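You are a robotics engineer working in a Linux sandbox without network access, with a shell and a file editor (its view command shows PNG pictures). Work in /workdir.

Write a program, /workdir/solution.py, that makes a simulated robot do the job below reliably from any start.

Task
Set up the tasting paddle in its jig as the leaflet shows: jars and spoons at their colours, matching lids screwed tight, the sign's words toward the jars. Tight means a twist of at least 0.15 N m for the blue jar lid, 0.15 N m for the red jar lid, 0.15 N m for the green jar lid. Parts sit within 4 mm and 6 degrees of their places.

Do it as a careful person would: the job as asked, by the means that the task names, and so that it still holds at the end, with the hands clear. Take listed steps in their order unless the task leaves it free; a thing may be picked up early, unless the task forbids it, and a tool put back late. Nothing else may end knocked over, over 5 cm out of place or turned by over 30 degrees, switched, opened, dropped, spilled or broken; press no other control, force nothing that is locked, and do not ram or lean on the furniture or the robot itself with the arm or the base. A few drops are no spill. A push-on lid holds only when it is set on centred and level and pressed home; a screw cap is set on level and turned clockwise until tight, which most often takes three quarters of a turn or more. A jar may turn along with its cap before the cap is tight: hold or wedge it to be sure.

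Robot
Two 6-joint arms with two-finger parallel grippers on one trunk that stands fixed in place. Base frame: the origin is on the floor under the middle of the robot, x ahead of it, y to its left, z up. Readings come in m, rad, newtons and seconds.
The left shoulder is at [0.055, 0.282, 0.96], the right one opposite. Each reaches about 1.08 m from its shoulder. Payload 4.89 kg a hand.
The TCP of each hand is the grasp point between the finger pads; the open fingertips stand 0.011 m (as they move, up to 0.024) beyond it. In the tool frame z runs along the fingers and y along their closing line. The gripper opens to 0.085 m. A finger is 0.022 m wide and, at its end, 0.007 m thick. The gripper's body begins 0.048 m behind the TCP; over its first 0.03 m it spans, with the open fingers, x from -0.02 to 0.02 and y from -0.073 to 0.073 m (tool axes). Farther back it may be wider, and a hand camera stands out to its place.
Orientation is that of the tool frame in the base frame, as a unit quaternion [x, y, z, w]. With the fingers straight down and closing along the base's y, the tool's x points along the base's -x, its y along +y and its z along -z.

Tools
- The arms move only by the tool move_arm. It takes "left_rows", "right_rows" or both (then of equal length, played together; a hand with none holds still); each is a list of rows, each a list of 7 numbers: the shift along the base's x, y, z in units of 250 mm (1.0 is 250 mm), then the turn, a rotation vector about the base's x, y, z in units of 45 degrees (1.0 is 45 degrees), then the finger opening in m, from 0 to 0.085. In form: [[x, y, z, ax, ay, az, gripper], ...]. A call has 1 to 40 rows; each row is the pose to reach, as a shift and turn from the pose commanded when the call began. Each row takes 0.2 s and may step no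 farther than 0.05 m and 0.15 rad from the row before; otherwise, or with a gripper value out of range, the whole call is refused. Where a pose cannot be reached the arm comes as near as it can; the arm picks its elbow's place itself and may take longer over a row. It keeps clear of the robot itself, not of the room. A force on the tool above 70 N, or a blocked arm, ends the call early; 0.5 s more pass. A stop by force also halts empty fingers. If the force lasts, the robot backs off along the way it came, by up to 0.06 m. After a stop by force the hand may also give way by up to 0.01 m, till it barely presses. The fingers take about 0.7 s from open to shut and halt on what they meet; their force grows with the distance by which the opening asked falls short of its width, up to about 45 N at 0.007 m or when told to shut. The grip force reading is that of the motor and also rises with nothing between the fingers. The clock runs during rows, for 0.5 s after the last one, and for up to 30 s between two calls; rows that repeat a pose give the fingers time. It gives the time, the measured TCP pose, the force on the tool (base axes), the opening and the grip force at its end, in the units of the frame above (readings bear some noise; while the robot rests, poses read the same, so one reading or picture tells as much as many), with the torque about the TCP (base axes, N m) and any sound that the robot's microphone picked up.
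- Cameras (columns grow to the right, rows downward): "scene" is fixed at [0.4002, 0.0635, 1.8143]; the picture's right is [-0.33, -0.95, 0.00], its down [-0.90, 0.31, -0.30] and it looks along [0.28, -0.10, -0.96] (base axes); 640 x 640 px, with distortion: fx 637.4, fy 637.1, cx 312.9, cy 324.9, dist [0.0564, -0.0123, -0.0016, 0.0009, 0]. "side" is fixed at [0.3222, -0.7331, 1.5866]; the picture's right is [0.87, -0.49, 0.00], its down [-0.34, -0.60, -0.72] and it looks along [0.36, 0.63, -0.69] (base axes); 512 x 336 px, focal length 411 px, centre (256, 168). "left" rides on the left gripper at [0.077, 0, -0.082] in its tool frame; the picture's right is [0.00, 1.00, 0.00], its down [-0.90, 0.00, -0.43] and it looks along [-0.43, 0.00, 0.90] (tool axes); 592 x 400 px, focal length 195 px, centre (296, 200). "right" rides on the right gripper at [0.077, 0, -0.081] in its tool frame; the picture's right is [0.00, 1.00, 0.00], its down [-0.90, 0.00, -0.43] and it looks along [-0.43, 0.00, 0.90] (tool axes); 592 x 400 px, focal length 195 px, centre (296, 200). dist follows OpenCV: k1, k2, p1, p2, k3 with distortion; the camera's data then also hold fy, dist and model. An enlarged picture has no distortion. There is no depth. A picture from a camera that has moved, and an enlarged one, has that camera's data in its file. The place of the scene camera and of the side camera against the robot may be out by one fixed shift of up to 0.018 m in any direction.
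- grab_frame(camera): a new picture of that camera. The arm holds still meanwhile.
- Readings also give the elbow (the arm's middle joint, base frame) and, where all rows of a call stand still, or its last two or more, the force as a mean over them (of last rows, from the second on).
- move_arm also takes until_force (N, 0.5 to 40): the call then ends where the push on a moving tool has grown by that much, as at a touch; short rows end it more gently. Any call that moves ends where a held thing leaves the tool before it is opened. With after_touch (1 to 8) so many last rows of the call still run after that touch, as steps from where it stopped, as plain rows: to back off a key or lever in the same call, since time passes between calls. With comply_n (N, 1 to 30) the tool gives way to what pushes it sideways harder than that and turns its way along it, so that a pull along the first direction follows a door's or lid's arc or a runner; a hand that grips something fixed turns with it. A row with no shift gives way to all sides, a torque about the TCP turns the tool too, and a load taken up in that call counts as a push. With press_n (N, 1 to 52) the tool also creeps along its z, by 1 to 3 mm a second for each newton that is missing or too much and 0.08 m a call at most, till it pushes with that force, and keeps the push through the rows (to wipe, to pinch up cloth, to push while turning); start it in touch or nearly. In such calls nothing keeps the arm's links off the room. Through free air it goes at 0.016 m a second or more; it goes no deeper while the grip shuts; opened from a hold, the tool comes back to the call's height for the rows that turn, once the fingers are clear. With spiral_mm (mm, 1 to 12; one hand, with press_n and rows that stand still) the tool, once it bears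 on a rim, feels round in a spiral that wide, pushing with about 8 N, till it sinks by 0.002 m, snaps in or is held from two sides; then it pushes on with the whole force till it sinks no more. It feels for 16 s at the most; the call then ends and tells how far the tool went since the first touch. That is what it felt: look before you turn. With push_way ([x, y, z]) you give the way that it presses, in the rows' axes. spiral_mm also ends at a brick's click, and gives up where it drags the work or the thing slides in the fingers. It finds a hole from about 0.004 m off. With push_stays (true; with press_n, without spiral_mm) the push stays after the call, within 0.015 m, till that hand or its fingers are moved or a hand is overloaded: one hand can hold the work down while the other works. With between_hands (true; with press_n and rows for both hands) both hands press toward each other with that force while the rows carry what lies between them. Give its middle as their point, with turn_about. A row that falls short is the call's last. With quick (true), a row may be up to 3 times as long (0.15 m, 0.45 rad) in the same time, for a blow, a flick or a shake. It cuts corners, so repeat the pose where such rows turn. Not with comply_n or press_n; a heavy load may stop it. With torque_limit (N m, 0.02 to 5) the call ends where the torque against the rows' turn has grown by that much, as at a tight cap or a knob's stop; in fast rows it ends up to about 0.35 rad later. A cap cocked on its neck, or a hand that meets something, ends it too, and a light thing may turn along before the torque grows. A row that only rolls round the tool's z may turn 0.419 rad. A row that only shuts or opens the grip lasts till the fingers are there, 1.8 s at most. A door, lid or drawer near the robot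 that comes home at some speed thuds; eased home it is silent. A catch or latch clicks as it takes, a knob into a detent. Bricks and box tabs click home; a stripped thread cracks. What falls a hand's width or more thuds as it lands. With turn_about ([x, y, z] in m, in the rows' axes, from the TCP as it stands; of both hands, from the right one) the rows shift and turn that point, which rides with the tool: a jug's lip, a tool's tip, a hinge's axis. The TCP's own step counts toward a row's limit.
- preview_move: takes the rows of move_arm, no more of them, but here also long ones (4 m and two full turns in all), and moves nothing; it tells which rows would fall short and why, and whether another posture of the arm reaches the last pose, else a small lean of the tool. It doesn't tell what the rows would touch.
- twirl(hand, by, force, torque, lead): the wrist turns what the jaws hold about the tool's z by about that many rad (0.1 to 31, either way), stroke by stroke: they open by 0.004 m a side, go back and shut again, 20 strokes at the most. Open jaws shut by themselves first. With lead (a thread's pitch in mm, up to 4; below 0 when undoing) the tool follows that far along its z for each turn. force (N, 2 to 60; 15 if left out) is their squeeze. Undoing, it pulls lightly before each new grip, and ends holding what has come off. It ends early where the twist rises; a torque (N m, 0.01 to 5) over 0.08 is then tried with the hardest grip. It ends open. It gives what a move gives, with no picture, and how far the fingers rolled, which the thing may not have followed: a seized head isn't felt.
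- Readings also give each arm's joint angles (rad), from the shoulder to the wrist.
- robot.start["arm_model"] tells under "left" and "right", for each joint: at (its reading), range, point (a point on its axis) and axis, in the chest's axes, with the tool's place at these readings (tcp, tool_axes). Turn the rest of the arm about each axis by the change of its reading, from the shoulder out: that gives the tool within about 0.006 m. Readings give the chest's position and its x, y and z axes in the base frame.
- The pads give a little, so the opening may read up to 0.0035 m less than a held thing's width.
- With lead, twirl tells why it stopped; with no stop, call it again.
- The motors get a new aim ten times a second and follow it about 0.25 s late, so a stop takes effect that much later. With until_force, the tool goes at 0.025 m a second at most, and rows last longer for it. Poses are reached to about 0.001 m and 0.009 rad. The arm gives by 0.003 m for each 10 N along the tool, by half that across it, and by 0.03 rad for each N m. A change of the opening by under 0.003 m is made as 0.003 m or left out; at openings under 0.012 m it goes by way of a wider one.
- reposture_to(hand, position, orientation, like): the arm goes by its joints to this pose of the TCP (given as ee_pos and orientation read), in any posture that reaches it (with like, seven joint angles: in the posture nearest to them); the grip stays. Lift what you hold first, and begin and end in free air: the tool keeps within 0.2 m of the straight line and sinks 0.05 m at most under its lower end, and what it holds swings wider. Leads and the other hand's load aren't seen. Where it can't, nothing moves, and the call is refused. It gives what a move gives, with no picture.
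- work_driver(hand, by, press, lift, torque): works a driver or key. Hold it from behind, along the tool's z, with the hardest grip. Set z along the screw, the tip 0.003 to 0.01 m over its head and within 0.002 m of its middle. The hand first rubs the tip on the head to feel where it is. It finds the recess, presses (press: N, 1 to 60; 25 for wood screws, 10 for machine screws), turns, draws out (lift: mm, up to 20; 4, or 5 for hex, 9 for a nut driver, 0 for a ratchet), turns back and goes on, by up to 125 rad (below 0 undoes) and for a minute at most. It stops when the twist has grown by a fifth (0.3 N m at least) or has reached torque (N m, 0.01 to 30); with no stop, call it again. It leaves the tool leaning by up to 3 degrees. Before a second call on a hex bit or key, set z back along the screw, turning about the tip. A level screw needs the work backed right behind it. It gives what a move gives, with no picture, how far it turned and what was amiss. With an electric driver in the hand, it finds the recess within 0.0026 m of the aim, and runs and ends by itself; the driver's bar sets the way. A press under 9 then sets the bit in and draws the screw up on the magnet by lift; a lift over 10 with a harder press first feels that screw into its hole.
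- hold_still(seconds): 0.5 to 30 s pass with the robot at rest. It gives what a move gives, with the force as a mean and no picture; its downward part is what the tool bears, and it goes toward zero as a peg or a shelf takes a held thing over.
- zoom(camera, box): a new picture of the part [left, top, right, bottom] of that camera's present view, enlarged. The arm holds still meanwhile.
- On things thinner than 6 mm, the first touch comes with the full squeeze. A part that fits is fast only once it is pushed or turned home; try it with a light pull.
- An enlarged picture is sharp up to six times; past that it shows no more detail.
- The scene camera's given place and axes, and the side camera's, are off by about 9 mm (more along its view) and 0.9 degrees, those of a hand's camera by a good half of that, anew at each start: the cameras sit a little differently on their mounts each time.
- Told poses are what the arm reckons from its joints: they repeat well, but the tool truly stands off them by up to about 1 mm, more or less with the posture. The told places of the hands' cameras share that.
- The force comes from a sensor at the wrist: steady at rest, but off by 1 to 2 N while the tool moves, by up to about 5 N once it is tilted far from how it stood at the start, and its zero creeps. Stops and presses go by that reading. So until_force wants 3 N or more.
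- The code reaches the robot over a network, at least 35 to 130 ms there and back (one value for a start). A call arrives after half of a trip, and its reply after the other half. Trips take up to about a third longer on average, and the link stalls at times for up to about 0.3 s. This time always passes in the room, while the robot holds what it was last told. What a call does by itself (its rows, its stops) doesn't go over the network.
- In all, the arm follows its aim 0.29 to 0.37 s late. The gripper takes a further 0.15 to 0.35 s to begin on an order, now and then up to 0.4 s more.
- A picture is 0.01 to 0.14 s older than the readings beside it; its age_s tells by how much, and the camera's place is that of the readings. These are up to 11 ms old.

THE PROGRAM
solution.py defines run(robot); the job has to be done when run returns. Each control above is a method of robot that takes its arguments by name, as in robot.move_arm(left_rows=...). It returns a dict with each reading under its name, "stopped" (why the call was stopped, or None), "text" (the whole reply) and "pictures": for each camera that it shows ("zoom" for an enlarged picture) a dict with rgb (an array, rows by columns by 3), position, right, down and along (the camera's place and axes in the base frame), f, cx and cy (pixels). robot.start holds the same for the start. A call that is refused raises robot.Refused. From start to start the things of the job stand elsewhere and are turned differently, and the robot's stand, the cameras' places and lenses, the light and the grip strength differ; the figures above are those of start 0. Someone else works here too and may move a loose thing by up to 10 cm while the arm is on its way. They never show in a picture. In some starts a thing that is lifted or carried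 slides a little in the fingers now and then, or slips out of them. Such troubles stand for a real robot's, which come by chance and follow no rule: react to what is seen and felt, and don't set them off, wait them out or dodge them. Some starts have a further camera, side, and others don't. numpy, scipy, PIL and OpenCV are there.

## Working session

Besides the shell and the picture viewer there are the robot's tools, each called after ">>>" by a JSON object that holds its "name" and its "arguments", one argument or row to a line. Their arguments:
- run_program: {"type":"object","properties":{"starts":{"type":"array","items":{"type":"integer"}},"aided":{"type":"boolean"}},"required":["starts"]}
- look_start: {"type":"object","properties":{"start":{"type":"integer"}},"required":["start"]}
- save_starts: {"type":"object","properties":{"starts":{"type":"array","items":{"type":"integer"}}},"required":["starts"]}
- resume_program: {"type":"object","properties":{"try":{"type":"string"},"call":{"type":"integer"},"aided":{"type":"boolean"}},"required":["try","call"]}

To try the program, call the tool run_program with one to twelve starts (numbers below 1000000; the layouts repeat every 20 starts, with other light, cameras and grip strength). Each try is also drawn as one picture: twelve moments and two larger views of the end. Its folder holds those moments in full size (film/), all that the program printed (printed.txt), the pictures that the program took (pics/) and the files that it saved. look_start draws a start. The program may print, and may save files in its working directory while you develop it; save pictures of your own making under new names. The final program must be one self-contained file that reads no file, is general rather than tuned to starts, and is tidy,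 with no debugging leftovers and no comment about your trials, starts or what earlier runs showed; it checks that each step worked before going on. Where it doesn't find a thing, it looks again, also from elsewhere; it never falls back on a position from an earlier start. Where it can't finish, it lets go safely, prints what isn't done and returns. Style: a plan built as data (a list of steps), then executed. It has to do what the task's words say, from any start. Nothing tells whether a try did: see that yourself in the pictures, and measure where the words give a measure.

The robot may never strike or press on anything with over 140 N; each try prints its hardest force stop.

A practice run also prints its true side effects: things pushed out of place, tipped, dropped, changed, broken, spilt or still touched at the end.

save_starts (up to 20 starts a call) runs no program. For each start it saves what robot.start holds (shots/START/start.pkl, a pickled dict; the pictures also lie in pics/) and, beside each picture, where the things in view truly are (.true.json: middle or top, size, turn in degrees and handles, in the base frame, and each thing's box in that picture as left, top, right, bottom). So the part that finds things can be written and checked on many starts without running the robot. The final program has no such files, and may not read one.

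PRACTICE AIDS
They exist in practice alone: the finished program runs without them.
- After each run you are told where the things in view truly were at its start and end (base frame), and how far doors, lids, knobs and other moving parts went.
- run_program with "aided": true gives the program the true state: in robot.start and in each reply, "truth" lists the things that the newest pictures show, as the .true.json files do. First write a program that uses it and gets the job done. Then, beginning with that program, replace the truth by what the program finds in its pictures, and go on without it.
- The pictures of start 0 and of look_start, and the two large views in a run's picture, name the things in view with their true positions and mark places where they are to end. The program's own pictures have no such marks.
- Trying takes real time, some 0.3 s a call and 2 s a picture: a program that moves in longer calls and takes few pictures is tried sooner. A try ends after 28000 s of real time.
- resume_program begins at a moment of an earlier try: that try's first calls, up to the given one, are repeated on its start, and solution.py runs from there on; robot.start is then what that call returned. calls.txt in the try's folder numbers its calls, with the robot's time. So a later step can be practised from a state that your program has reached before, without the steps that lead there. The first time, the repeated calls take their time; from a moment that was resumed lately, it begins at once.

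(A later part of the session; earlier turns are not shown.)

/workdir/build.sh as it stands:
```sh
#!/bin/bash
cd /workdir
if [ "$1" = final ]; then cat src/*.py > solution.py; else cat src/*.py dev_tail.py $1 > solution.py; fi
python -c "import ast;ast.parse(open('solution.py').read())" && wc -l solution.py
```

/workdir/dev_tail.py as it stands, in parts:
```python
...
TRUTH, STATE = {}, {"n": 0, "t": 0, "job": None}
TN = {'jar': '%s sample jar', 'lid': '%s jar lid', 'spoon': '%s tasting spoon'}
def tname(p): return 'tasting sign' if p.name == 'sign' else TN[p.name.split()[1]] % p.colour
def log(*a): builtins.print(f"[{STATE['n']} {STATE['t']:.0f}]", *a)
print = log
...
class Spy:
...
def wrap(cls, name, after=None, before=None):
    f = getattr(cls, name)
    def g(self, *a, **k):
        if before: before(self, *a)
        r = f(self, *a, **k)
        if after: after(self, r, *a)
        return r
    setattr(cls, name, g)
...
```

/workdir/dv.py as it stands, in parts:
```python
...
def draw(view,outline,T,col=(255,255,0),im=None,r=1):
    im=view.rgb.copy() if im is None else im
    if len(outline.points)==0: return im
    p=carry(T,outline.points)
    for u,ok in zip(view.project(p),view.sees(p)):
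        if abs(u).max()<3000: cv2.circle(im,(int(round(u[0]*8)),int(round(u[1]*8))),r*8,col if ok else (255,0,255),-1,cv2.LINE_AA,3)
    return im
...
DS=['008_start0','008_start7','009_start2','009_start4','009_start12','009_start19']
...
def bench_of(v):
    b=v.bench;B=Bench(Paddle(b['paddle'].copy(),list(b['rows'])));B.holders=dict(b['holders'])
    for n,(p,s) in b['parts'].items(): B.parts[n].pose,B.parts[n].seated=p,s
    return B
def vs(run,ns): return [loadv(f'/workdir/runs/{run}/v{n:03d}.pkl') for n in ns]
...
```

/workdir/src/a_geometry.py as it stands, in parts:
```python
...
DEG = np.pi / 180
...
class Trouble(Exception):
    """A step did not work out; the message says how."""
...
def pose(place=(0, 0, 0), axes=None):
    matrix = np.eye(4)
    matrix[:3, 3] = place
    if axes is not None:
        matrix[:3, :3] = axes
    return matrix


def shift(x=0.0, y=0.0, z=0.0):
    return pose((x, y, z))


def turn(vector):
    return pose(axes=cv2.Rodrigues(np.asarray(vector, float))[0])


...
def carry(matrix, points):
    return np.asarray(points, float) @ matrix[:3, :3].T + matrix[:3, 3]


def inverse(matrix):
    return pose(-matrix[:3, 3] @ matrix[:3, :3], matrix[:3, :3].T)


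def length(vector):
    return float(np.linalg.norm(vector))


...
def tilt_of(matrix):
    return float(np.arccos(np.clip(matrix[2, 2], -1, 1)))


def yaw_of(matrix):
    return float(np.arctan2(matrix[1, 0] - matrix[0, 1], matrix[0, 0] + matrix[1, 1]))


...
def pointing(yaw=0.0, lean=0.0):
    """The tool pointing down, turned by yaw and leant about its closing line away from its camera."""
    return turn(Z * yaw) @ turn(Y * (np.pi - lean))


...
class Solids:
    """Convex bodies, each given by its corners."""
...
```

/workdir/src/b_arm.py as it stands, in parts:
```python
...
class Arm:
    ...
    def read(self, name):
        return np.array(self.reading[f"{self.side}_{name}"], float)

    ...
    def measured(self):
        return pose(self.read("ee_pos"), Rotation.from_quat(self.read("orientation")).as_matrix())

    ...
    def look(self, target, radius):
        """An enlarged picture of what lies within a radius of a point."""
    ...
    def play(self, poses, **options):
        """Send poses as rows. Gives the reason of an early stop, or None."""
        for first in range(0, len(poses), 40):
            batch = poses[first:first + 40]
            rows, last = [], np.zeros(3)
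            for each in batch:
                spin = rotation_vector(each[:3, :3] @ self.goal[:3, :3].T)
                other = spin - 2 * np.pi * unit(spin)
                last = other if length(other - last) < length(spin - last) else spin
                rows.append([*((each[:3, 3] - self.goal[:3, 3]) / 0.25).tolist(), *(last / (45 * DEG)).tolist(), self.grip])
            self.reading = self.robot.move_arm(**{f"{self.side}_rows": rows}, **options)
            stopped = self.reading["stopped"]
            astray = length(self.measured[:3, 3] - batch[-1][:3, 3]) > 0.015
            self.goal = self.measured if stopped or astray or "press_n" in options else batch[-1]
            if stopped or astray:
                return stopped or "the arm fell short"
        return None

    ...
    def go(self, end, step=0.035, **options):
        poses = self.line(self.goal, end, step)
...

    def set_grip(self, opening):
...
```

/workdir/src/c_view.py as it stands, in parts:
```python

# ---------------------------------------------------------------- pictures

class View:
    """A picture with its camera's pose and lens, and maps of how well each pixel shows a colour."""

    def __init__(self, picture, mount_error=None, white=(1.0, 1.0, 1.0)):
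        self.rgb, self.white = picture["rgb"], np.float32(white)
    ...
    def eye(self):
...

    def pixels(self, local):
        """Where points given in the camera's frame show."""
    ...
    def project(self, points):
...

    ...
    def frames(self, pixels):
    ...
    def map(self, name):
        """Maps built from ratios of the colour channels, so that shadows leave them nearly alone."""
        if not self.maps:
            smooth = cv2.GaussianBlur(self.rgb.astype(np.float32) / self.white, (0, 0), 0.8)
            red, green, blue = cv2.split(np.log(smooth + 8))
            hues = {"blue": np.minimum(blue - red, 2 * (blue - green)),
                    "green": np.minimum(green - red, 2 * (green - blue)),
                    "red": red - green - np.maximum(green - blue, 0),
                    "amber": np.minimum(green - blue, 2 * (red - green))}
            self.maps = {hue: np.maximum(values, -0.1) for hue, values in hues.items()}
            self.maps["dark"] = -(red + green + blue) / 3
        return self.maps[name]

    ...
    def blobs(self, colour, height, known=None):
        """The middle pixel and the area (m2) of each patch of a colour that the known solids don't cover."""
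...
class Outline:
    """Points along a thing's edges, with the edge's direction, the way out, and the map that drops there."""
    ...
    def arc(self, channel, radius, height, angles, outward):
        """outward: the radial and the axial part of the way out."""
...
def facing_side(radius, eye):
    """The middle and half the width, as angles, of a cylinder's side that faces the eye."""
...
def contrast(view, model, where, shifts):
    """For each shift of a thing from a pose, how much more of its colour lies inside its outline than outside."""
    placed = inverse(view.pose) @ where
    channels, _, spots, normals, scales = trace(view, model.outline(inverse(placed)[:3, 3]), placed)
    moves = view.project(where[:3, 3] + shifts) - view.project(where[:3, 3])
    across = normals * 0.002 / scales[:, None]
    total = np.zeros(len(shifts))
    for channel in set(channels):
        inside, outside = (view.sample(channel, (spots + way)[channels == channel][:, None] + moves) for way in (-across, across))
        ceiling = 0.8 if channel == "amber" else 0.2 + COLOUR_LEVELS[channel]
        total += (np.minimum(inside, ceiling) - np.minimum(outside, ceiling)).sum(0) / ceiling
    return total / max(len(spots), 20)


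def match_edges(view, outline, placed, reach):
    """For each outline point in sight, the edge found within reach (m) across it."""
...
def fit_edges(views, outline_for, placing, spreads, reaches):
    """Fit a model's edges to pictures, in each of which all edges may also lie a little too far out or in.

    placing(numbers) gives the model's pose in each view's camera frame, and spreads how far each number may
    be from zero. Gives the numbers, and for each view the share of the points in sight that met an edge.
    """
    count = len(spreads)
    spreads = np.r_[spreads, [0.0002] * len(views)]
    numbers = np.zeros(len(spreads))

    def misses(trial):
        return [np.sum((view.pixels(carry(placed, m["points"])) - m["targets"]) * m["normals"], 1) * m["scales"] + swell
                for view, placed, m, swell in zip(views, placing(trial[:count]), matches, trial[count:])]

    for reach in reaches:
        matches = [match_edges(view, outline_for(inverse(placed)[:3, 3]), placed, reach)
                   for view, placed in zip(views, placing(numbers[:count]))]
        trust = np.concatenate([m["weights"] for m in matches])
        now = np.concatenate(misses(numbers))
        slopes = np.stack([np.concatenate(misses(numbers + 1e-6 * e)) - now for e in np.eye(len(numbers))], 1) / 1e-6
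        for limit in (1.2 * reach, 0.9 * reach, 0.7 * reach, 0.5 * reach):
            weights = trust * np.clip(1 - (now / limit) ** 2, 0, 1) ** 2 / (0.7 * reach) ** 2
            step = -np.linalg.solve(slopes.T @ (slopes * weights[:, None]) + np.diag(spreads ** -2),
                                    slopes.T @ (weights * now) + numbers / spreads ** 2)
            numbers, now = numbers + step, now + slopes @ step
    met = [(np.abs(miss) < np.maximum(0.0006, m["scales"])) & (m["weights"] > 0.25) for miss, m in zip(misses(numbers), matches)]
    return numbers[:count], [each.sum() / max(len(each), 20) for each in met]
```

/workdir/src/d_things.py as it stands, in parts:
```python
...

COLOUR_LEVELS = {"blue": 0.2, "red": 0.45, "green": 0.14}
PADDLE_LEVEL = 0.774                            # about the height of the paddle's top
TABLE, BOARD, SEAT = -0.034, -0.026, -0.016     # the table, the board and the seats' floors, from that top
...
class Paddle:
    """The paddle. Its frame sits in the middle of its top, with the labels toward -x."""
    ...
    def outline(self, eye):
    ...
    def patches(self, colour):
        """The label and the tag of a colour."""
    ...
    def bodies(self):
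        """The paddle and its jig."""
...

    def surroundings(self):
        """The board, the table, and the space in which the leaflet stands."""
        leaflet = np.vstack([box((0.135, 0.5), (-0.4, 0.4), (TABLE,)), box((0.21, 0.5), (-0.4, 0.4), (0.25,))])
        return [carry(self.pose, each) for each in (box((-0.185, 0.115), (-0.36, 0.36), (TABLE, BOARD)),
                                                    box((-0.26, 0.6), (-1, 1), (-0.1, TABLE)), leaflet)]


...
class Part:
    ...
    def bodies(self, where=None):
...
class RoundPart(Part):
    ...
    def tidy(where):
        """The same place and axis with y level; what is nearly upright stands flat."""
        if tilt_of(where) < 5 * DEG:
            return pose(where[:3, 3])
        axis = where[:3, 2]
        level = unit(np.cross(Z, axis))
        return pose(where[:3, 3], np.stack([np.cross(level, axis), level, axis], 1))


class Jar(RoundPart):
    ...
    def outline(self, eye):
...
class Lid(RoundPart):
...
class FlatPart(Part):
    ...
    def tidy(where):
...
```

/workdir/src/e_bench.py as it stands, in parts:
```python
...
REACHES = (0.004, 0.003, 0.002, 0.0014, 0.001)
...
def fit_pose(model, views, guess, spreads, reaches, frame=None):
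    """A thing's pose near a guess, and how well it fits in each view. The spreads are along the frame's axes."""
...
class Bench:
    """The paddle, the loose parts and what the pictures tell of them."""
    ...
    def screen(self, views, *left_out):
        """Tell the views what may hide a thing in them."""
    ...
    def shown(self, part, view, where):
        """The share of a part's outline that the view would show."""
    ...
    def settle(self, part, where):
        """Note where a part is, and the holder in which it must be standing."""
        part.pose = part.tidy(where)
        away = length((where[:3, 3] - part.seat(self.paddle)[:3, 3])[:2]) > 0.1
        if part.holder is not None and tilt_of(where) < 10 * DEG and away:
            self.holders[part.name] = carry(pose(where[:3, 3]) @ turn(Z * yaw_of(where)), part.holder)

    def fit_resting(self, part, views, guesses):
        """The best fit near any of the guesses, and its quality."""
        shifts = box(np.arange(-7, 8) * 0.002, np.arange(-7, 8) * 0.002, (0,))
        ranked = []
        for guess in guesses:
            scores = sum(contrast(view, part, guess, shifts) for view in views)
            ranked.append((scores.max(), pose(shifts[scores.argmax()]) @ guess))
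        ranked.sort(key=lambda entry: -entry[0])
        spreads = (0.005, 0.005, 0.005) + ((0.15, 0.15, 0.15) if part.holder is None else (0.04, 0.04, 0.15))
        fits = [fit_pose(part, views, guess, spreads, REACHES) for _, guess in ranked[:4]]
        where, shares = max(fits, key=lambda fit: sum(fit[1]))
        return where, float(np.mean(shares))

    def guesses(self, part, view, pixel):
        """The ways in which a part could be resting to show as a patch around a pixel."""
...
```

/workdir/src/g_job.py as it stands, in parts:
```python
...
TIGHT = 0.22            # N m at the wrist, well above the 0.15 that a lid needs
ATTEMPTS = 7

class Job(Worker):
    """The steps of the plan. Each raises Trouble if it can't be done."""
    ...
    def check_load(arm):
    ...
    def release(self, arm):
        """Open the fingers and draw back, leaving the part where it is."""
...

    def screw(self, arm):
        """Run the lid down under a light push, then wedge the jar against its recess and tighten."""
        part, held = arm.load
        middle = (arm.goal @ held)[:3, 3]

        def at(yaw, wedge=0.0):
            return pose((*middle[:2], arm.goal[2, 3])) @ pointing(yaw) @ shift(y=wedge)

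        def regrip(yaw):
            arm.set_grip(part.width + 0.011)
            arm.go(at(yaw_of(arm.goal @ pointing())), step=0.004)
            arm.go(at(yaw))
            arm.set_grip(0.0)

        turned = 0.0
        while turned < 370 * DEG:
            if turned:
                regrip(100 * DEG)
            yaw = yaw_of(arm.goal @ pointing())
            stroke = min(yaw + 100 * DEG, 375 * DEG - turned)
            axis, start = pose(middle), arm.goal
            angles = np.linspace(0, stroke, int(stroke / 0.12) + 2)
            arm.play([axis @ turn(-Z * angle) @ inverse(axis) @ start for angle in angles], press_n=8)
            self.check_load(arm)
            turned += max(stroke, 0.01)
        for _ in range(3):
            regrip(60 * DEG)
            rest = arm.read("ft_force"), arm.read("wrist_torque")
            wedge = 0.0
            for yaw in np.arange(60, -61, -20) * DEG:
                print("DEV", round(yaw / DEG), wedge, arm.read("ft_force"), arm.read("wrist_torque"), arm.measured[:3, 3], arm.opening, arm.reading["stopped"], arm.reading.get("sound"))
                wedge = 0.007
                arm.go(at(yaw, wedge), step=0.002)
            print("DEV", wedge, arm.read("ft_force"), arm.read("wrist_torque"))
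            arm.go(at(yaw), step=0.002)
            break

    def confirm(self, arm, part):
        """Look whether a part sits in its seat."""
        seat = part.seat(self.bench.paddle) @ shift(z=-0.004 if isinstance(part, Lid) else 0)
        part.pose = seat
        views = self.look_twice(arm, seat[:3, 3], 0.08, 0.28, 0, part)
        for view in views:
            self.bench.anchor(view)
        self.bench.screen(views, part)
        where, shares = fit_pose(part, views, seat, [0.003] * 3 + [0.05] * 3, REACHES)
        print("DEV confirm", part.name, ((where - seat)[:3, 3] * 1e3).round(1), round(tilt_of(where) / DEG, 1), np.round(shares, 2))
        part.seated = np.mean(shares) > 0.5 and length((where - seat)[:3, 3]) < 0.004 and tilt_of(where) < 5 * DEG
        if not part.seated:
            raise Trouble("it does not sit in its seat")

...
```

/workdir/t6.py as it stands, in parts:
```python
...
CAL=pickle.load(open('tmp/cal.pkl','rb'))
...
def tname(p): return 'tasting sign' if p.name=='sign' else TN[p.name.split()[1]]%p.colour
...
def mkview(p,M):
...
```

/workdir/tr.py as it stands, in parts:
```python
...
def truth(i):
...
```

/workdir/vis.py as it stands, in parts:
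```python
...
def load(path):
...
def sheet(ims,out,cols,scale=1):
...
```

View /workdir/tmp/a.png

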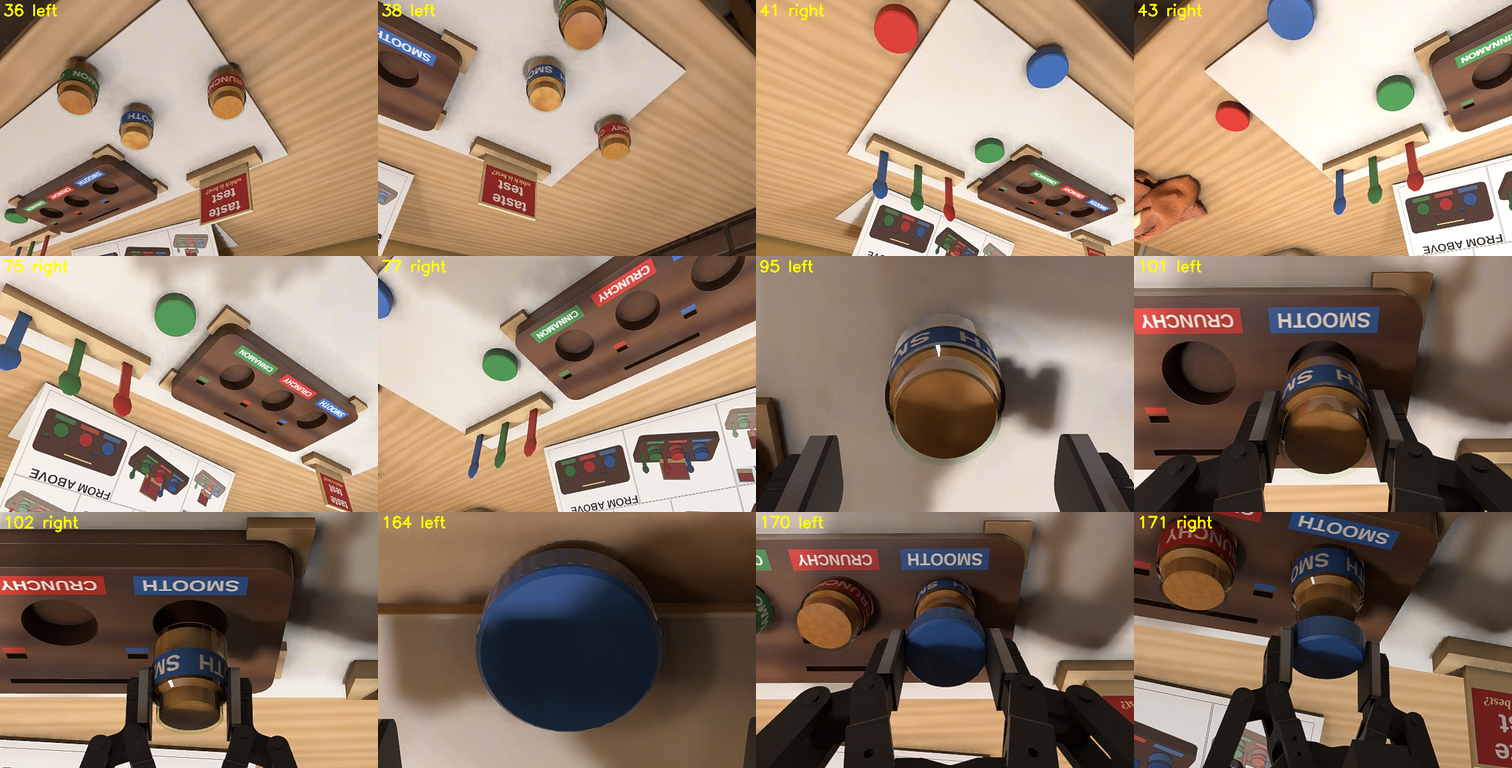

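```bash
cd /workdir && cat > t9.py <<'EOF'
from dv import *
R='010_start9'
V=vs(R,[41,43]);B=bench_of(V[1]);ims=[]
for c in COLOUR_LEVELS:
    part=B.parts[c+' spoon'];B.screen(V,part)
    bl=V[0].blobs(c,.774,Solids(B.paddle.patches(c)));print(c,[(b[0].round(),int(b[1]*1e6)) for b in bl])
    for px,a in bl[:6]:
        G=list(B.guesses(part,V[0],px))
        if G:
            T,q=B.fit_resting(part,V,G);print('  ',px.round(),len(G),q,T[:3,3],tilt_of(T)/DEG,yaw_of(T)/DEG)
    t=V[1].truth[c+' tasting spoon'];T,sh=fit_pose(part,V,pose(t['centre']),[.005]*3+[.04]*3,REACHES);print(t['centre'],T[:3,3],sh)
    for v in V:
        im=draw(v,part.outline(carry(inverse(T),v.eye)),T,r=0);u=v.project(T[:3,3]).astype(int);ims.append(cv2.resize(im[max(0,u[1]-60):u[1]+60,u[0]-40:u[0]+40],None,fx=3.2,fy=3.2))
sheet(ims,'tmp/a.png',6)
# lid profile
for n in (159,161,164,85,87,41,43,51,53):
    v=vs(R,[n])[0]
    for c in COLOUR_LEVELS:
        part=Lid(c);T=pose(np.array(v.truth[c+' jar lid']['centre'])+[-.0007,-.0008,.0005 if v.side=='left' else 0])
        P=inverse(v.pose)@T;eye=inverse(P)[:3,3]
        if not v.frames(v.project(T[:3,3])): continue
        f,h=facing_side(.0227,eye);out=[]
        for r,z,ang,ow in((.0227,.0052,f+np.pi+np.linspace(-.4,.4,9),(1,1)),(.0227,-.0071,f+np.linspace(-.4,.4,9),(1,-1)),(.0227,0,f+np.linspace(-.05,.05,3)+h,(1,0)),(.0227,0,f+np.linspace(-.05,.05,3)-h,(1,0))):
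            o=Outline();o.arc(c,r,z,ang,ow)
            if ow[1]==0: o.along[:]=Z
            m=match_edges(v,o,P,.003);out.append(-np.median(np.sum((v.pixels(carry(P,m['points']))-m['targets'])*m['normals'],1)*m['scales'])*1e3 if len(m['points']) else np.nan)
        print(n,c,'slant',round(np.arctan2(length(eye[:2]),eye[2])/DEG),'mm/px',round(length(eye)/v.focal[0]*1e3,2),np.round(out,2),'long',round(out[0]+out[1],2),'wide',round(out[2]+out[3],2))
EOF
python t9.py 2>&1 | grep -v Warn
```

```text
blue [(array([455., 107.]), 1564), (array([196., 279.]), 1240), (array([259., 357.]), 686), (array([332., 395.]), 366)]
   [455. 107.] 25 0.24494949494949494 [ 0.516  -0.232   0.7482] 90.46511648576113 -36.11132141607498
   [196. 279.] 25 0.47159090909090906 [ 0.7622 -0.3445  0.7977] 2.2563471262457053 1.59984042370479
[0.763, -0.345, 0.798] [ 0.7622 -0.3445  0.7977] [np.float64(0.5113636363636364), np.float64(0.45454545454545453)]
red [(array([220.,  46.]), 1483), (array([302., 315.]), 1050), (array([235., 349.]), 698), (array([315., 389.]), 690), (array([529., 395.]), 580)]
   [220.  46.] 25 0.2705039525691699 [ 0.5687 -0.4362  0.7538] 89.51590114204464 22.20335363129713
   [302. 315.] 25 0.5511363636363636 [ 0.7608 -0.2262  0.7984] 1.0356858940322644 -8.743069456652359
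   [529. 395.] 25 0.0 [0.8199 0.3713 0.7505] 90.0 150.01376667121727
[0.763, -0.225, 0.798] [ 0.762  -0.2266  0.7981] [np.float64(0.5340909090909091), np.float64(0.5568181818181818)]
green [(array([366., 235.]), 1297), (array([252., 298.]), 1157), (array([297., 380.]), 742), (array([209., 339.]), 666)]
   [366. 235.] 25 0.19293703396851697 [ 0.6944 -0.1894  0.7523] 89.82745979114928 -147.85662246216222
   [252. 298.] 25 0.5 [ 0.762  -0.2867  0.7977] 1.8962499908223418 -2.041751324016091
[0.763, -0.285, 0.798] [ 0.7597 -0.2857  0.7978] [np.float64(0.5), np.float64(0.45454545454545453)]
159 blue slant 46 mm/px 0.24 [ 0.22  0.69 -0.03 -0.69] long 0.92 wide -0.72
161 blue slant 46 mm/px 0.24 [ 1.65 -0.79 -0.01 -1.85] long 0.87 wide -1.86
164 blue slant 27 mm/px 0.16 [-0.41 -2.42  0.36 -1.08] long -2.83 wide -0.72
85 blue slant 38 mm/px 0.81 [ 0.75 -1.36 -0.69 -0.79] long -0.61 wide -1.48
85 red slant 52 mm/px 1.07 [ 2.12 -3.   -1.02 -1.85] long -0.87 wide -2.86
85 green slant 46 mm/px 0.92 [ 0.74 -1.68 -0.73 -1.58] long -0.94 wide -2.31
87 blue slant 38 mm/px 0.82 [-0.26 -0.26 -0.07 -0.91] long -0.52 wide -0.98
87 red slant 41 mm/px 0.87 [-0.18 -0.89  0.02 -0.78] long -1.06 wide -0.77
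87 green slant 52 mm/px 1.04 [ 0.61 -1.98 -1.   -1.49] long -1.37 wide -2.5
41 blue slant 40 mm/px 0.83 [-0.31 -0.23 -0.23 -0.64] long -0.55 wide -0.88
41 red slant 32 mm/px 0.77 [-0.73 -0.13 -0.13 -0.31] long -0.86 wide -0.44
41 green slant 51 mm/px 1.02 [ 0.55 -1.7  -1.37 -1.04] long -1.15 wide -2.4
43 blue slant 30 mm/px 0.73 [ 0.33   nan -0.24 -0.57] long nan wide -0.81
43 red slant 47 mm/px 0.96 [ 1.26 -2.34 -0.73 -1.49] long -1.07 wide -2.22
43 green slant 42 mm/px 0.86 [ 0.25 -1.36 -0.39 -1.16] long -1.11 wide -1.55
51 blue slant 38 mm/px 0.94 [ 0.31 -1.13 -1.09 -0.14] long -0.83 wide -1.23
51 red slant 25 mm/px 0.83 [-0.95  0.35 -0.82  0.58] long -0.6 wide -0.24
51 green slant 47 mm/px 1.08 [ 0.49 -1.89 -1.98 -0.34] long -1.4 wide -2.32
53 blue slant 38 mm/px 0.94 [ 0.08 -0.74 -0.91 -0.15] long -0.66 wide -1.07
53 red slant 41 mm/px 1.0 [-0.13 -1.2  -0.81 -0.21] long -1.33 wide -1.02
53 green slant 51 mm/px 1.16 [ 0.94 -2.27 -1.66 -0.98] long -1.33 wide -2.63
```

View /workdir/tmp/a.png

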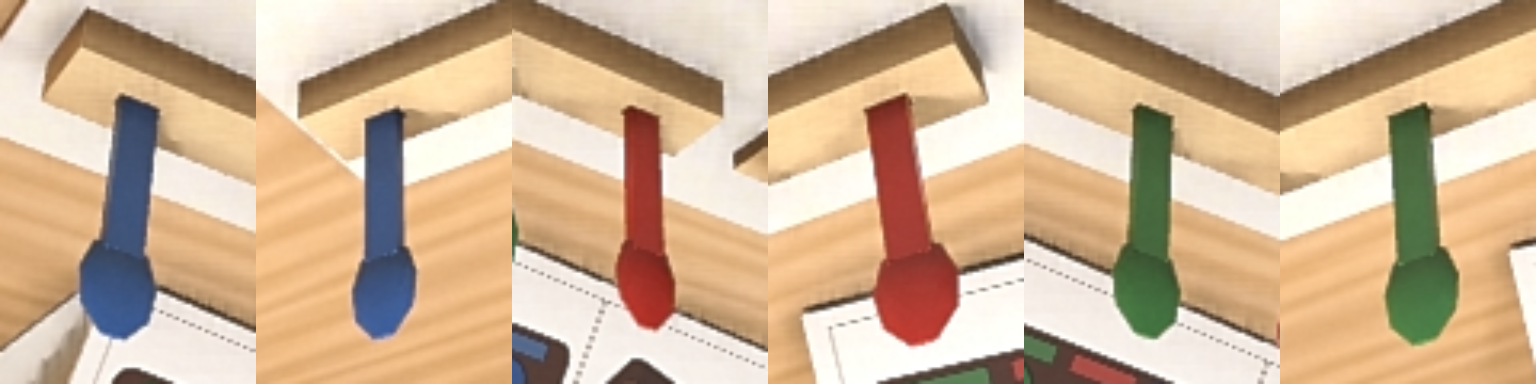

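```bash
cd /workdir && python - <<'EOF'
s=open('src/c_view.py').read()
s=s.replace('''            self.maps = {hue: np.maximum(values, -0.1) for hue, values in hues.items()}''','''            self.maps = {hue: np.clip(values, -0.1, CEILINGS[hue]) for hue, values in hues.items()}''')
s=s.replace('''        ceiling = 0.8 if channel == "amber" else 0.2 + COLOUR_LEVELS[channel]
        total += (np.minimum(inside, ceiling) - np.minimum(outside, ceiling)).sum(0) / ceiling
''','''        total += (inside - outside).sum(0) / CEILINGS[channel]
''')
s=s.replace("spreads = np.r_[spreads, [0.0002] * len(views)]","spreads = np.r_[spreads, [0.15 / view.focal[0] for view in views]]")
s=s.replace('''# ---------------------------------------------------------------- pictures
''','''# ---------------------------------------------------------------- pictures

COLOUR_LEVELS = {"blue": 0.2, "red": 0.45, "green": 0.14}       # from here on a pixel shows the colour
CEILINGS = {"blue": 0.4, "red": 0.7, "green": 0.35, "amber": 0.8}

''')
open('src/c_view.py','w').write(s)
s=open('src/d_things.py').read()
s=s.replace('COLOUR_LEVELS = {"blue": 0.2, "red": 0.45, "green": 0.14}\n','')
open('src/d_things.py','w').write(s)
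s=open('src/e_bench.py').read()
s=s.replace('''        ranked.sort(key=lambda entry: -entry[0])
        spreads =''','''        ranked.sort(key=lambda entry: -entry[0])
        if part.holder is not None and tilt_of(ranked[0][1]) < 10 * DEG:
            for view in views:
                view.screen = Solids(view.hands + self.bodies(part) + [carry(ranked[0][1], part.holder)])
        spreads =''')
open('src/e_bench.py','w').write(s)
EOF
cat > t10.py <<'EOF'
from t6 import *
def cases():
    for kind,K,side in(('lid',Lid,'right'),('jar',Jar,'left')):
        for d in DS:
            for c in COLOUR_LEVELS:
                ps=[pk(f) for f in sorted(glob.glob(f'runs/{d}/{kind}_{c}*.pkl'))];M,Pw=CAL[d,side];B=Bench(Paddle(Pw,('blue','red','green')))
                yield kind+' close',B,B.parts[f'{c} {kind}'],[mkview(p,M) for p in ps],ps[0]['truth']
    for ns in([36,38],[41,43],[46,48],[51,53],[75,77],[80,82],[85,87],[90,92],[113,115],[159,161]):
        V=vs('010_start9',ns);B=bench_of(V[1])
        for part in B.parts.values():
            t=V[1].truth.get(tname(part))
            if t and min(B.shown(part,v,pose(t['centre'])) for v in V)>.9: yield part.name.split()[-1]+(' far' if ns[0]<88 else ' near'),B,part,V,V[1].truth
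C=list(cases())
for ce in ((2,2,2),(.6,.9,.55),(.4,.7,.35),(.3,.55,.25)):
    CEILINGS.update(zip(('blue','red','green'),ce));res={}
    for k,B,part,V,tr in C:
        for v in V: v.maps={}
        t=tr[tname(part)];B.screen(V,part)
        G=[pose(t['centre'],r[:3,:3]) for r in (part.rests if part.holder is None else [np.eye(4)])]
        T,q=B.fit_resting(part,V,G);res.setdefault(k,[]).append([q,abs(tilt_of(T)/DEG-t['tilt']),length(T[:3,3]-t['centre'])*1e3])
    print(ce)
    for k,r in res.items(): r=np.array(r);print('  ',k,len(r),'q',r[:,0].mean().round(2),r[:,0].min().round(2),'tilt',r[:,1].mean().round(1),r[:,1].max().round(1),'pos',r[:,2].mean().round(1),r[:,2].max().round(1))
EOF
python t10.py
```

```text
(2, 2, 2)
   lid close 18 q 0.92 0.8 tilt 0.7 1.2 pos 1.5 2.3
   jar close 18 q 0.81 0.59 tilt 1.4 3.1 pos 1.5 2.3
   sign far 2 q 0.8 0.77 tilt 0.6 0.8 pos 2.8 4.2
   jar far 8 q 0.79 0.69 tilt 1.4 2.2 pos 2.7 3.5
   lid far 8 q 0.78 0.7 tilt 2.7 6.3 pos 2.3 5.1
   spoon far 8 q 0.85 0.71 tilt 0.9 1.7 pos 1.8 2.6
   jar near 2 q 0.9 0.87 tilt 0.4 0.7 pos 1.3 1.4
   lid near 1 q 0.71 0.71 tilt 3.7 3.7 pos 2.3 2.3
(0.6, 0.9, 0.55)
   lid close 18 q 0.93 0.8 tilt 0.8 1.6 pos 1.5 2.3
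   jar close 18 q 0.82 0.66 tilt 1.4 3.4 pos 1.6 2.3
   sign far 2 q 0.84 0.82 tilt 0.8 1.0 pos 3.0 4.3
   jar far 8 q 0.8 0.69 tilt 1.6 2.6 pos 2.8 3.5
   lid far 8 q 0.8 0.69 tilt 2.3 5.2 pos 2.7 4.7
   spoon far 8 q 0.85 0.71 tilt 0.8 1.7 pos 1.9 2.8
   jar near 2 q 0.9 0.88 tilt 0.5 0.7 pos 1.3 1.4
   lid near 1 q 0.73 0.73 tilt 3.6 3.6 pos 2.4 2.4
(0.4, 0.7, 0.35)
   lid close 18 q 0.94 0.8 tilt 1.2 2.2 pos 1.5 2.2
   jar close 18 q 0.82 0.66 tilt 1.3 3.4 pos 1.5 2.3
   sign far 2 q 0.79 0.72 tilt 0.8 1.2 pos 2.9 4.3
   jar far 8 q 0.8 0.71 tilt 2.2 3.4 pos 2.8 3.8
   lid far 8 q 0.83 0.67 tilt 2.4 5.2 pos 2.9 4.9
   spoon far 8 q 0.84 0.71 tilt 1.1 2.0 pos 2.2 3.0
   jar near 2 q 0.91 0.89 tilt 0.8 0.9 pos 1.3 1.4
   lid near 1 q 0.77 0.77 tilt 3.8 3.8 pos 2.5 2.5
(0.3, 0.55, 0.25)
   lid close 18 q 0.95 0.82 tilt 1.5 2.2 pos 1.5 2.2
   jar close 18 q 0.82 0.65 tilt 1.2 3.4 pos 1.5 2.3
   sign far 2 q 0.79 0.72 tilt 0.9 1.4 pos 2.9 4.3
   jar far 8 q 0.8 0.69 tilt 2.8 4.3 pos 2.8 3.8
   lid far 8 q 0.85 0.66 tilt 2.1 6.2 pos 3.0 5.3
   spoon far 8 q 0.91 0.85 tilt 0.7 1.4 pos 1.9 2.4
   jar near 2 q 0.92 0.91 tilt 1.1 1.2 pos 1.3 1.5
   lid near 1 q 0.77 0.77 tilt 4.0 4.0 pos 2.6 2.6
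```

```bash
cd /workdir && python - <<'EOF'
s=open('src/c_view.py').read()
s=s.replace('CEILINGS = {"blue": 0.4, "red": 0.7, "green": 0.35, "amber": 0.8}','CEILINGS = {"blue": 0.55, "red": 0.85, "green": 0.5, "amber": 0.8}')
open('src/c_view.py','w').write(s)
s=open('src/d_things.py').read()
s=s.replace("        if tilt_of(where) < 5 * DEG:\n            return pose(where[:3, 3])","        if tilt_of(where) < 7 * DEG:\n            return pose(where[:3, 3])")
s=s.replace('''    def surroundings(self):''','''    def ground(self, point):
        """The height of the paddle, the board or the table under a point."""
        x, y, _ = carry(inverse(self.pose), point)
        on_paddle, on_board = abs(x) < 0.065 and abs(y) < 0.135, -0.195 < x < 0.125 and abs(y) < 0.37
        return self.pose[2, 3] + (0 if on_paddle else BOARD if on_board else TABLE)

    def surroundings(self):''')
open('src/d_things.py','w').write(s)
s=open('src/e_bench.py').read()
s=s.replace('''        part.pose = part.tidy(where)
        away''','''        part.pose = part.tidy(where)
        standing = self.paddle.ground(where[:3, 3]) + part.half_height
        if tilt_of(part.pose) == 0 and abs(where[2, 3] - standing) < 0.006:
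            part.pose[2, 3] = standing
        away''')
open('src/e_bench.py','w').write(s)
s=open('src/g_job.py').read()
a=s.index("    def screw");b=s.index("    def confirm")
s=s[:a]+'''    def screw(self, arm):
        """Run the lid down under a light push, then wedge the jar against its recess and tighten."""
        part, held = arm.load
        middle, top = (arm.goal @ held)[:3, 3], arm.measured[2, 3]
        turned = 0.0

        def regrip(yaw):
            place = pose((*middle[:2], top - PITCH * min(1.0, turned / (360 * DEG))))
            arm.set_grip(part.width + 0.011)
            arm.go(place @ pointing(yaw), step=0.01)
            arm.set_grip(0.0)
            print("DEV regrip", arm.measured[:3, 3], arm.read("ft_force"), arm.read("wrist_torque"), arm.opening)

        def stroke(angle, step, **options):
            axis, start = pose(middle), arm.goal
            angles = np.linspace(0, angle, int(angle / step) + 2)
            stopped = arm.play([axis @ turn(-Z * each) @ inverse(axis) @ start for each in angles], **options)
            print("DEV stroke", round(angle / DEG), round(yaw_of(arm.goal @ pointing()) / DEG), arm.measured[:3, 3], arm.read("ft_force"), arm.read("wrist_torque"), arm.opening)
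            self.check_load(arm)
            return stopped

        while turned < 359 * DEG:
            if turned:
                regrip(min(110 * DEG, 250 * DEG - turned + 60 * DEG))
            angle = min(yaw_of(arm.goal @ pointing()) + 110 * DEG, 360 * DEG - turned)
            stroke(angle, 0.14, press_n=5)
            turned += angle
        for press, wedge in ((8, 0.005), (10, 0.006), (12, 0.007)):
            regrip(50 * DEG)
            arm.play([arm.goal @ shift(y=wedge * k / 3) for k in (0, 1, 2, 3, 3)], press_n=press)
            print("DEV wedged", arm.measured[:3, 3], arm.read("ft_force"), arm.read("wrist_torque"), arm.opening)
            stopped = stroke(100 * DEG, 0.06, press_n=press, torque_limit=TIGHT)
            if stopped and "torque" in stopped:
                return
        raise Trouble("it did not get tight")

'''+s[b:]
s=s.replace("ATTEMPTS = 7","PITCH = 0.004           # of the lids' thread, which is one turn long\nATTEMPTS = 7")
open('src/g_job.py','w').write(s)
s=open('dev_tail.py').read()
s+='''
def restore(robot, rundir, start_no, n):
    import glob, os
    st = pickle.load(open(f"/workdir/shots/{start_no % 20}/start.pkl", "rb"))
    now = robot.start
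    files = [f for f in sorted(glob.glob(f"/workdir/runs/{rundir}/v[0-9]*.pkl")) if int(os.path.basename(f)[1:-4]) <= n]
    ds = [pickle.load(open(f, "rb")) for f in files]
    spy = Spy(robot); spy.start = st
    job = Job(spy); STATE["n"] = n
    b = ds[-1]["bench"]; job.bench = B = Bench(Paddle(b["paddle"].copy(), list(b["rows"]))); B.holders = dict(b["holders"])
    for k, (p, s) in b["parts"].items(): B.parts[k].pose, B.parts[k].seated = p, s
    for i, arm in enumerate(job.arms):
        d = [d for d in ds if d["side"] == arm.side][-1]
        arm.mount = inverse(d["goals"][i]) @ d["told"]; arm.mount_error = inverse(d["told"]) @ d["pose"]; arm.white = d["white"]
        arm.reading = now; arm.goal = arm.measured
        ld = ds[-1]["loads"][i]
        arm.load = ld and (B.parts[ld[0]], ld[1]); arm.grip = 0.0 if ld else min(arm.opening, .085)
    return job
'''
open('dev_tail.py','w').write(s)
EOF
cat > x1.py <<'EOF'
def run(robot):
    job = restore(robot, "010_start9", 9, 174); arm = job.arms[0]
    def tr(): arm.look(arm.goal[:3,3],.05); log({k:(v['centre'],v['yaw'],v['tilt']) for k,v in TRUTH.items() if k in('blue jar lid','blue sample jar','tasting board')})
    wrap(Arm,"play",lambda s,r,*a: tr() if len(a[0])>12 and s.grip==0 else None)
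    try:
        tr(); job.screw(arm); tr(); job.release(arm); tr()
    except Exception: log(traceback.format_exc())
EOF
./build.sh x1.py
```

```text
1469 solution.py
```

>>> {"name": "resume_program", "arguments": {
  "try": "runs/010_start9",
  "call": 174,
  "aided": true
}}

```text
start 9: the program ran to its end; ended at 567 s after 29 calls; force stops 0; side effects: none; picture: runs/011_start9/film.png
truly, at the start (base frame, m): blue sample jar middle [0.619, 0.197, 0.773], turned 1.0 degrees; blue tasting spoon middle [0.763, -0.345, 0.798], turned -90.0 degrees; red sample jar middle [0.64, 0.321, 0.773], turned 66.0 degrees; red tasting spoon middle [0.763, -0.225, 0.798], turned -90.0 degrees; green sample jar middle [0.535, 0.185, 0.773], turned -23.0 degrees; green tasting spoon middle [0.763, -0.285, 0.798], turned -90.0 degrees; tasting sign middle [0.783, 0.235, 0.8], turned -90.0 degrees; blue jar lid middle [0.53, -0.254, 0.755], turned -113.0 degrees; red jar lid middle [0.595, -0.413, 0.747], turned 127.0 degrees; green jar lid middle [0.677, -0.209, 0.755], turned 97.0 degrees; tasting board middle [0.675, -0.025, 0.752], turned -90.0 degrees; walnut paddle middle [0.71, -0.025, 0.761], turned -90.0 degrees
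truly, at the end (base frame, m): blue sample jar middle [0.693, 0.053, 0.783], turned -100.0 degrees; blue tasting spoon middle [0.763, -0.345, 0.797], turned -90.0 degrees; red sample jar middle [0.693, -0.025, 0.783], turned 66.0 degrees; red tasting spoon middle [0.763, -0.225, 0.797], turned -90.0 degrees; green sample jar middle [0.693, -0.102, 0.783], turned -23.0 degrees; green tasting spoon middle [0.763, -0.285, 0.797], turned -90.0 degrees; tasting sign middle [0.783, 0.235, 0.8], turned -90.0 degrees; blue jar lid middle [0.693, 0.053, 0.805], turned 147.0 degrees; red jar lid middle [0.595, -0.413, 0.747], turned 127.0 degrees; green jar lid middle [0.677, -0.209, 0.755], turned 97.0 degrees; walnut paddle middle [0.709, -0.024, 0.761], turned -90.0 degrees; tasting board middle [0.675, -0.025, 0.752], turned -90.0 degrees; tasting leaflet middle [1.004, -0.105, 0.873], turned -97.0 degrees; orange t-shirt middle [0.665, -0.728, 0.768], its own corners (two of the hem, then the upper outer ends) [[0.667, -0.684, 0.742], [0.655, -0.754, 0.741], [0.731, -0.705, 0.751], [0.695, -0.654, 0.741]], the middle of its top edge [0.699, -0.672, 0.754], 19% lying open
[175 0] {'blue sample jar': ([0.694, 0.053, 0.783], 1.0, 0), 'blue jar lid': ([0.694, 0.053, 0.809], -113.0, 0), 'tasting board': ([0.675, -0.025, 0.752], -90.0, 0)}
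[177 495] {'blue sample jar': ([0.694, 0.052, 0.783], -2.0, 1), 'blue jar lid': ([0.694, 0.052, 0.808], 137.0, 1), 'tasting board': ([0.675, -0.025, 0.752], -90.0, 0)}
[177 495] DEV stroke 110 -110 [0.6939 0.0531 0.8261] [4.  1.2 3.1] [ 0.12 -0.05  0.03] 0.0452
[181 510] DEV regrip [0.6918 0.0522 0.8242] [2.1 1.1 0.6] [ 0.1  -0.18 -0.01] 0.0455
[183 517] {'blue sample jar': ([0.693, 0.053, 0.783], -4.0, 1), 'blue jar lid': ([0.693, 0.053, 0.805], -82.0, 1), 'tasting board': ([0.675, -0.025, 0.752], -90.0, 0)}
[183 517] DEV stroke 220 -110 [0.6924 0.0511 0.8213] [ 3.4 -2.1  4.5] [-0.09 -0.27 -0.02] 0.0455
[186 526] DEV regrip [0.6904 0.0528 0.8209] [ 0.2 -0.6 -0.5] [ 0.03  0.05 -0.02] 0.0455
[187 528] DEV stroke 30 -50 [0.6917 0.0529 0.8205] [1.2 0.4 4.1] [ 0.   -0.03  0.09] 0.0455
[190 537] DEV regrip [0.6913 0.0521 0.8212] [ 0.2 -0.4 -0.9] [0.05 0.03 0.  ] 0.0452
[191 538] DEV wedged [0.6907 0.0529 0.821 ] [ 7.2 -6.8  7.5] [-0.25 -0.19  0.09] 0.0452
[193 550] {'blue sample jar': ([0.692, 0.054, 0.783], -98.0, 1), 'blue jar lid': ([0.692, 0.054, 0.805], 148.0, 1), 'tasting board': ([0.675, -0.025, 0.752], -90.0, 0)}
[193 550] DEV stroke 100 -50 [0.6915 0.0537 0.8204] [ 3.  -5.4  8.2] [-0.08 -0.1   0.13] 0.0452
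[196 560] DEV regrip [0.6917 0.0537 0.8199] [ 2.5 -2.2  0.5] [-0.12 -0.05 -0.02] 0.0447
[197 562] DEV wedged [0.6908 0.0543 0.8199] [ 11.9 -10.7  10.1] [-0.29 -0.35 -0.04] 0.0447
[198 563]   ! move_arm {'press_n': 10, 'torque_limit': 0.22} stopped in row 4 (left hand): the torque grew by the amount asked; the commanded pose is now the measured one  
[199 563] {'blue sample jar': ([0.692, 0.054, 0.784], -99.0, 2), 'blue jar lid': ([0.692, 0.055, 0.806], 147.0, 2), 'tasting board': ([0.675, -0.025, 0.752], -90.0, 0)}
[199 563] DEV stroke 100 45 [0.6917 0.0548 0.8199] [ 1.3  0.2 -0.1] [ 0.09 -0.03 -0.04] 0.0452
[200 563] {'blue sample jar': ([0.692, 0.054, 0.784], -99.0, 2), 'blue jar lid': ([0.692, 0.055, 0.806], 147.0, 2), 'tasting board': ([0.675, -0.025, 0.752], -90.0, 0)}
[203 567] {'blue sample jar': ([0.693, 0.053, 0.783], -100.0, 0), 'blue jar lid': ([0.693, 0.053, 0.805], 147.0, 0), 'tasting board': ([0.675, -0.025, 0.752], -90.0, 0)}
```

```bash
cd /workdir && python - <<'EOF'
s=open('src/b_arm.py').read()
s=s.replace('''            self.goal = self.measured if stopped or astray or "press_n" in options else batch[-1]
''','''            self.goal = self.measured if stopped or astray or "spiral_mm" in options else batch[-1].copy()
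            if "press_n" in options:
                self.goal[2, 3] = self.measured[2, 3]
''')
open('src/b_arm.py','w').write(s)
s=open('src/g_job.py').read()
a=s.index("    def screw");b=s.index("    def confirm")
s=s[:a]+'''    def screw(self, arm):
        """Run the lid down under a light push, then wedge the jar against its recess and tighten."""
        part, held = arm.load
        middle, top = (arm.goal @ held)[:3, 3], arm.measured[2, 3]
        turned = 0.0

        def regrip(yaw):
            arm.set_grip(part.width + 0.011)
            arm.go(shift(*middle[:2], top - PITCH * turned / (360 * DEG)) @ pointing(yaw), step=0.01)
            arm.set_grip(0.0)
            print("DEV regrip", arm.measured[:3, 3], arm.read("ft_force"), arm.read("wrist_torque"), arm.opening)

        def stroke(angle, step, press, aside=0.0):
            axis, start = pose(middle), arm.goal
            poses = [axis @ turn(-Z * angle * t) @ inverse(axis) @ start @ shift(y=aside * t)
                     for t in np.linspace(0, 1, int(angle / step) + 3)[1:]]
            arm.play(poses + poses[-1:] * 2, press_n=press)
            print("DEV stroke", round(angle / DEG), round(yaw_of(arm.goal @ pointing()) / DEG), arm.measured[:3, 3], arm.read("ft_force"), arm.read("wrist_torque"), arm.opening)
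            self.check_load(arm)

        while turned < 359 * DEG:
            if turned:
                regrip(min(125 * DEG, 235 * DEG - turned + 60 * DEG))
            angle = min(yaw_of(arm.goal @ pointing()) + 125 * DEG, 360 * DEG - turned)
            stroke(angle, 0.14, 5)
            turned += angle
        for press, wedge in ((10, 11), (13, 13)):
            regrip(50 * DEG)
            stroke(0, 1, press, 0.005)
            twists = []
            for _ in range(8):
                missing = wedge + arm.read("ft_force") @ arm.goal[:3, 1]
                stroke(12 * DEG, 0.05, press, np.clip(0.0003 * missing, -0.001, 0.001))
                twists.append(arm.read("wrist_torque")[2])
            return
        raise Trouble("it did not get tight")

'''+s[b:]
open('src/g_job.py','w').write(s)
EOF
sed -i 's/len(a\[0\])>12/len(a[0])>7/' x1.py; sed -i "s/log({k:(v\['centre'\],v\['yaw'\],v\['tilt'\]) for k,v in TRUTH.items() if k in('blue jar lid','blue sample jar','tasting board')})/L,J=TRUTH['blue jar lid'],TRUTH['blue sample jar'];log('   turned',(-114-L['yaw']+J['yaw']+90)%360-90,L['centre'],J['yaw'],J['tilt'],TRUTH['tasting board']['centre'])/" x1.py; ./build.sh x1.py
```

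```text
1472 solution.py
```

>>> {"name": "resume_program", "arguments": {
  "try": "runs/010_start9",
  "call": 174,
  "aided": true
}}

```text
start 9: the program ran to its end; ended at 559 s after 33 calls; force stops 0; side effects: none; picture: runs/012_start9/film.png
truly, at the start (base frame, m): blue sample jar middle [0.619, 0.197, 0.773], turned 1.0 degrees; blue tasting spoon middle [0.763, -0.345, 0.798], turned -90.0 degrees; red sample jar middle [0.64, 0.321, 0.773], turned 66.0 degrees; red tasting spoon middle [0.763, -0.225, 0.798], turned -90.0 degrees; green sample jar middle [0.535, 0.185, 0.773], turned -23.0 degrees; green tasting spoon middle [0.763, -0.285, 0.798], turned -90.0 degrees; tasting sign middle [0.783, 0.235, 0.8], turned -90.0 degrees; blue jar lid middle [0.53, -0.254, 0.755], turned -113.0 degrees; red jar lid middle [0.595, -0.413, 0.747], turned 127.0 degrees; green jar lid middle [0.677, -0.209, 0.755], turned 97.0 degrees; tasting board middle [0.675, -0.025, 0.752], turned -90.0 degrees; walnut paddle middle [0.71, -0.025, 0.761], turned -90.0 degrees
truly, at the end (base frame, m): blue sample jar middle [0.694, 0.055, 0.783], turned -94.0 degrees; blue tasting spoon middle [0.763, -0.345, 0.797], turned -90.0 degrees; red sample jar middle [0.694, -0.024, 0.783], turned 66.0 degrees; red tasting spoon middle [0.763, -0.225, 0.797], turned -90.0 degrees; green sample jar middle [0.694, -0.101, 0.783], turned -23.0 degrees; green tasting spoon middle [0.763, -0.285, 0.797], turned -90.0 degrees; tasting sign middle [0.783, 0.235, 0.8], turned -90.0 degrees; blue jar lid middle [0.694, 0.055, 0.805], turned 152.0 degrees; red jar lid middle [0.595, -0.413, 0.747], turned 127.0 degrees; green jar lid middle [0.677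, -0.209, 0.755], turned 97.0 degrees; walnut paddle middle [0.71, -0.024, 0.761], turned -90.0 degrees; tasting board middle [0.675, -0.025, 0.752], turned -90.0 degrees; tasting leaflet middle [1.004, -0.105, 0.873], turned -97.0 degrees; orange t-shirt middle [0.665, -0.728, 0.768], its own corners (two of the hem, then the upper outer ends) [[0.667, -0.684, 0.742], [0.655, -0.754, 0.741], [0.731, -0.705, 0.751], [0.695, -0.654, 0.741]], the middle of its top edge [0.699, -0.672, 0.754], 19% lying open
[175 0]    turned 0.0 [0.694, 0.053, 0.809] 1.0 0 [0.675, -0.025, 0.752]
[177 497]    turned 121.0 [0.694, 0.052, 0.807] -3.0 0 [0.675, -0.025, 0.752]
[177 497] DEV stroke 125 -125 [0.6943 0.053  0.8258] [3.4 1.8 6. ] [ 0.02 -0.11  0.03] 0.0452
[181 513] DEV regrip [0.6926 0.0525 0.8223] [-0.2  0.6  1.4] [-0.02  0.01 -0.02] 0.0455
[183 520]    turned -18.0 [0.693, 0.054, 0.805] -17.0 0 [0.675, -0.025, 0.752]
[183 520] DEV stroke 235 -110 [0.6923 0.0516 0.8199] [ 1.9 -2.5  5.4] [0.   0.05 0.  ] 0.0455
[186 532] DEV regrip [0.6926 0.0518 0.821 ] [-0.4 -0.1 -0.8] [ 0.   -0.04  0.  ] 0.0452
[187 534] DEV stroke 0 50 [0.6913 0.0529 0.8214] [ 8.4 -7.8  8.2] [-0.27 -0.21  0.01] 0.0452
[189 536]    turned -9.0 [0.692, 0.054, 0.805] -20.0 1 [0.675, -0.025, 0.752]
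[189 536] DEV stroke 12 38 [0.6913 0.053  0.8212] [ 5.8 -7.4 11.6] [-0.24 -0.06  0.14] 0.0452
[191 539]    turned 0.0 [0.693, 0.055, 0.805] -23.0 1 [0.675, -0.025, 0.752]
[191 539] DEV stroke 12 26 [0.6916 0.0536 0.8211] [  3.2 -10.5   9.5] [-0.23 -0.09  0.13] 0.0452
[193 541]    turned 0.0 [0.693, 0.055, 0.805] -35.0 1 [0.675, -0.025, 0.752]
[193 541] DEV stroke 12 14 [0.6917 0.0539 0.821 ] [ 1.1 -9.4 10.2] [-0.18  0.04  0.17] 0.0452
[195 544]    turned 0.0 [0.693, 0.055, 0.805] -47.0 1 [0.675, -0.025, 0.752]
[195 544] DEV stroke 12 2 [0.692  0.054  0.8209] [ 0.5 -9.4  9.7] [-0.25  0.06  0.13] 0.0452
[197 546]    turned 0.0 [0.693, 0.055, 0.805] -59.0 1 [0.675, -0.025, 0.752]
[197 546] DEV stroke 12 -10 [0.6923 0.0544 0.8208] [-2.2 -9.7 10.4] [-0.27  0.07  0.21] 0.0452
[199 549]    turned -1.0 [0.694, 0.055, 0.805] -71.0 1 [0.675, -0.025, 0.752]
[199 549] DEV stroke 12 -22 [0.6931 0.0544 0.8208] [-4.3 -9.4  9.2] [-0.17  0.14  0.09] 0.0452
[201 551]    turned 0.0 [0.694, 0.055, 0.805] -82.0 1 [0.675, -0.025, 0.752]
[201 551] DEV stroke 12 -34 [0.6939 0.0546 0.8209] [-7.9 -6.3  9.8] [-0.16  0.13  0.21] 0.0452
[203 554]    turned 0.0 [0.695, 0.055, 0.805] -94.0 1 [0.675, -0.025, 0.752]
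[203 554] DEV stroke 12 -46 [0.6943 0.0544 0.8208] [-10.1  -5.7  10.1] [-0.14  0.31  0.13] 0.0452
[204 554]    turned 0.0 [0.695, 0.055, 0.805] -94.0 1 [0.675, -0.025, 0.752]
[207 558]    turned 0.0 [0.694, 0.055, 0.805] -94.0 0 [0.675, -0.025, 0.752]
```

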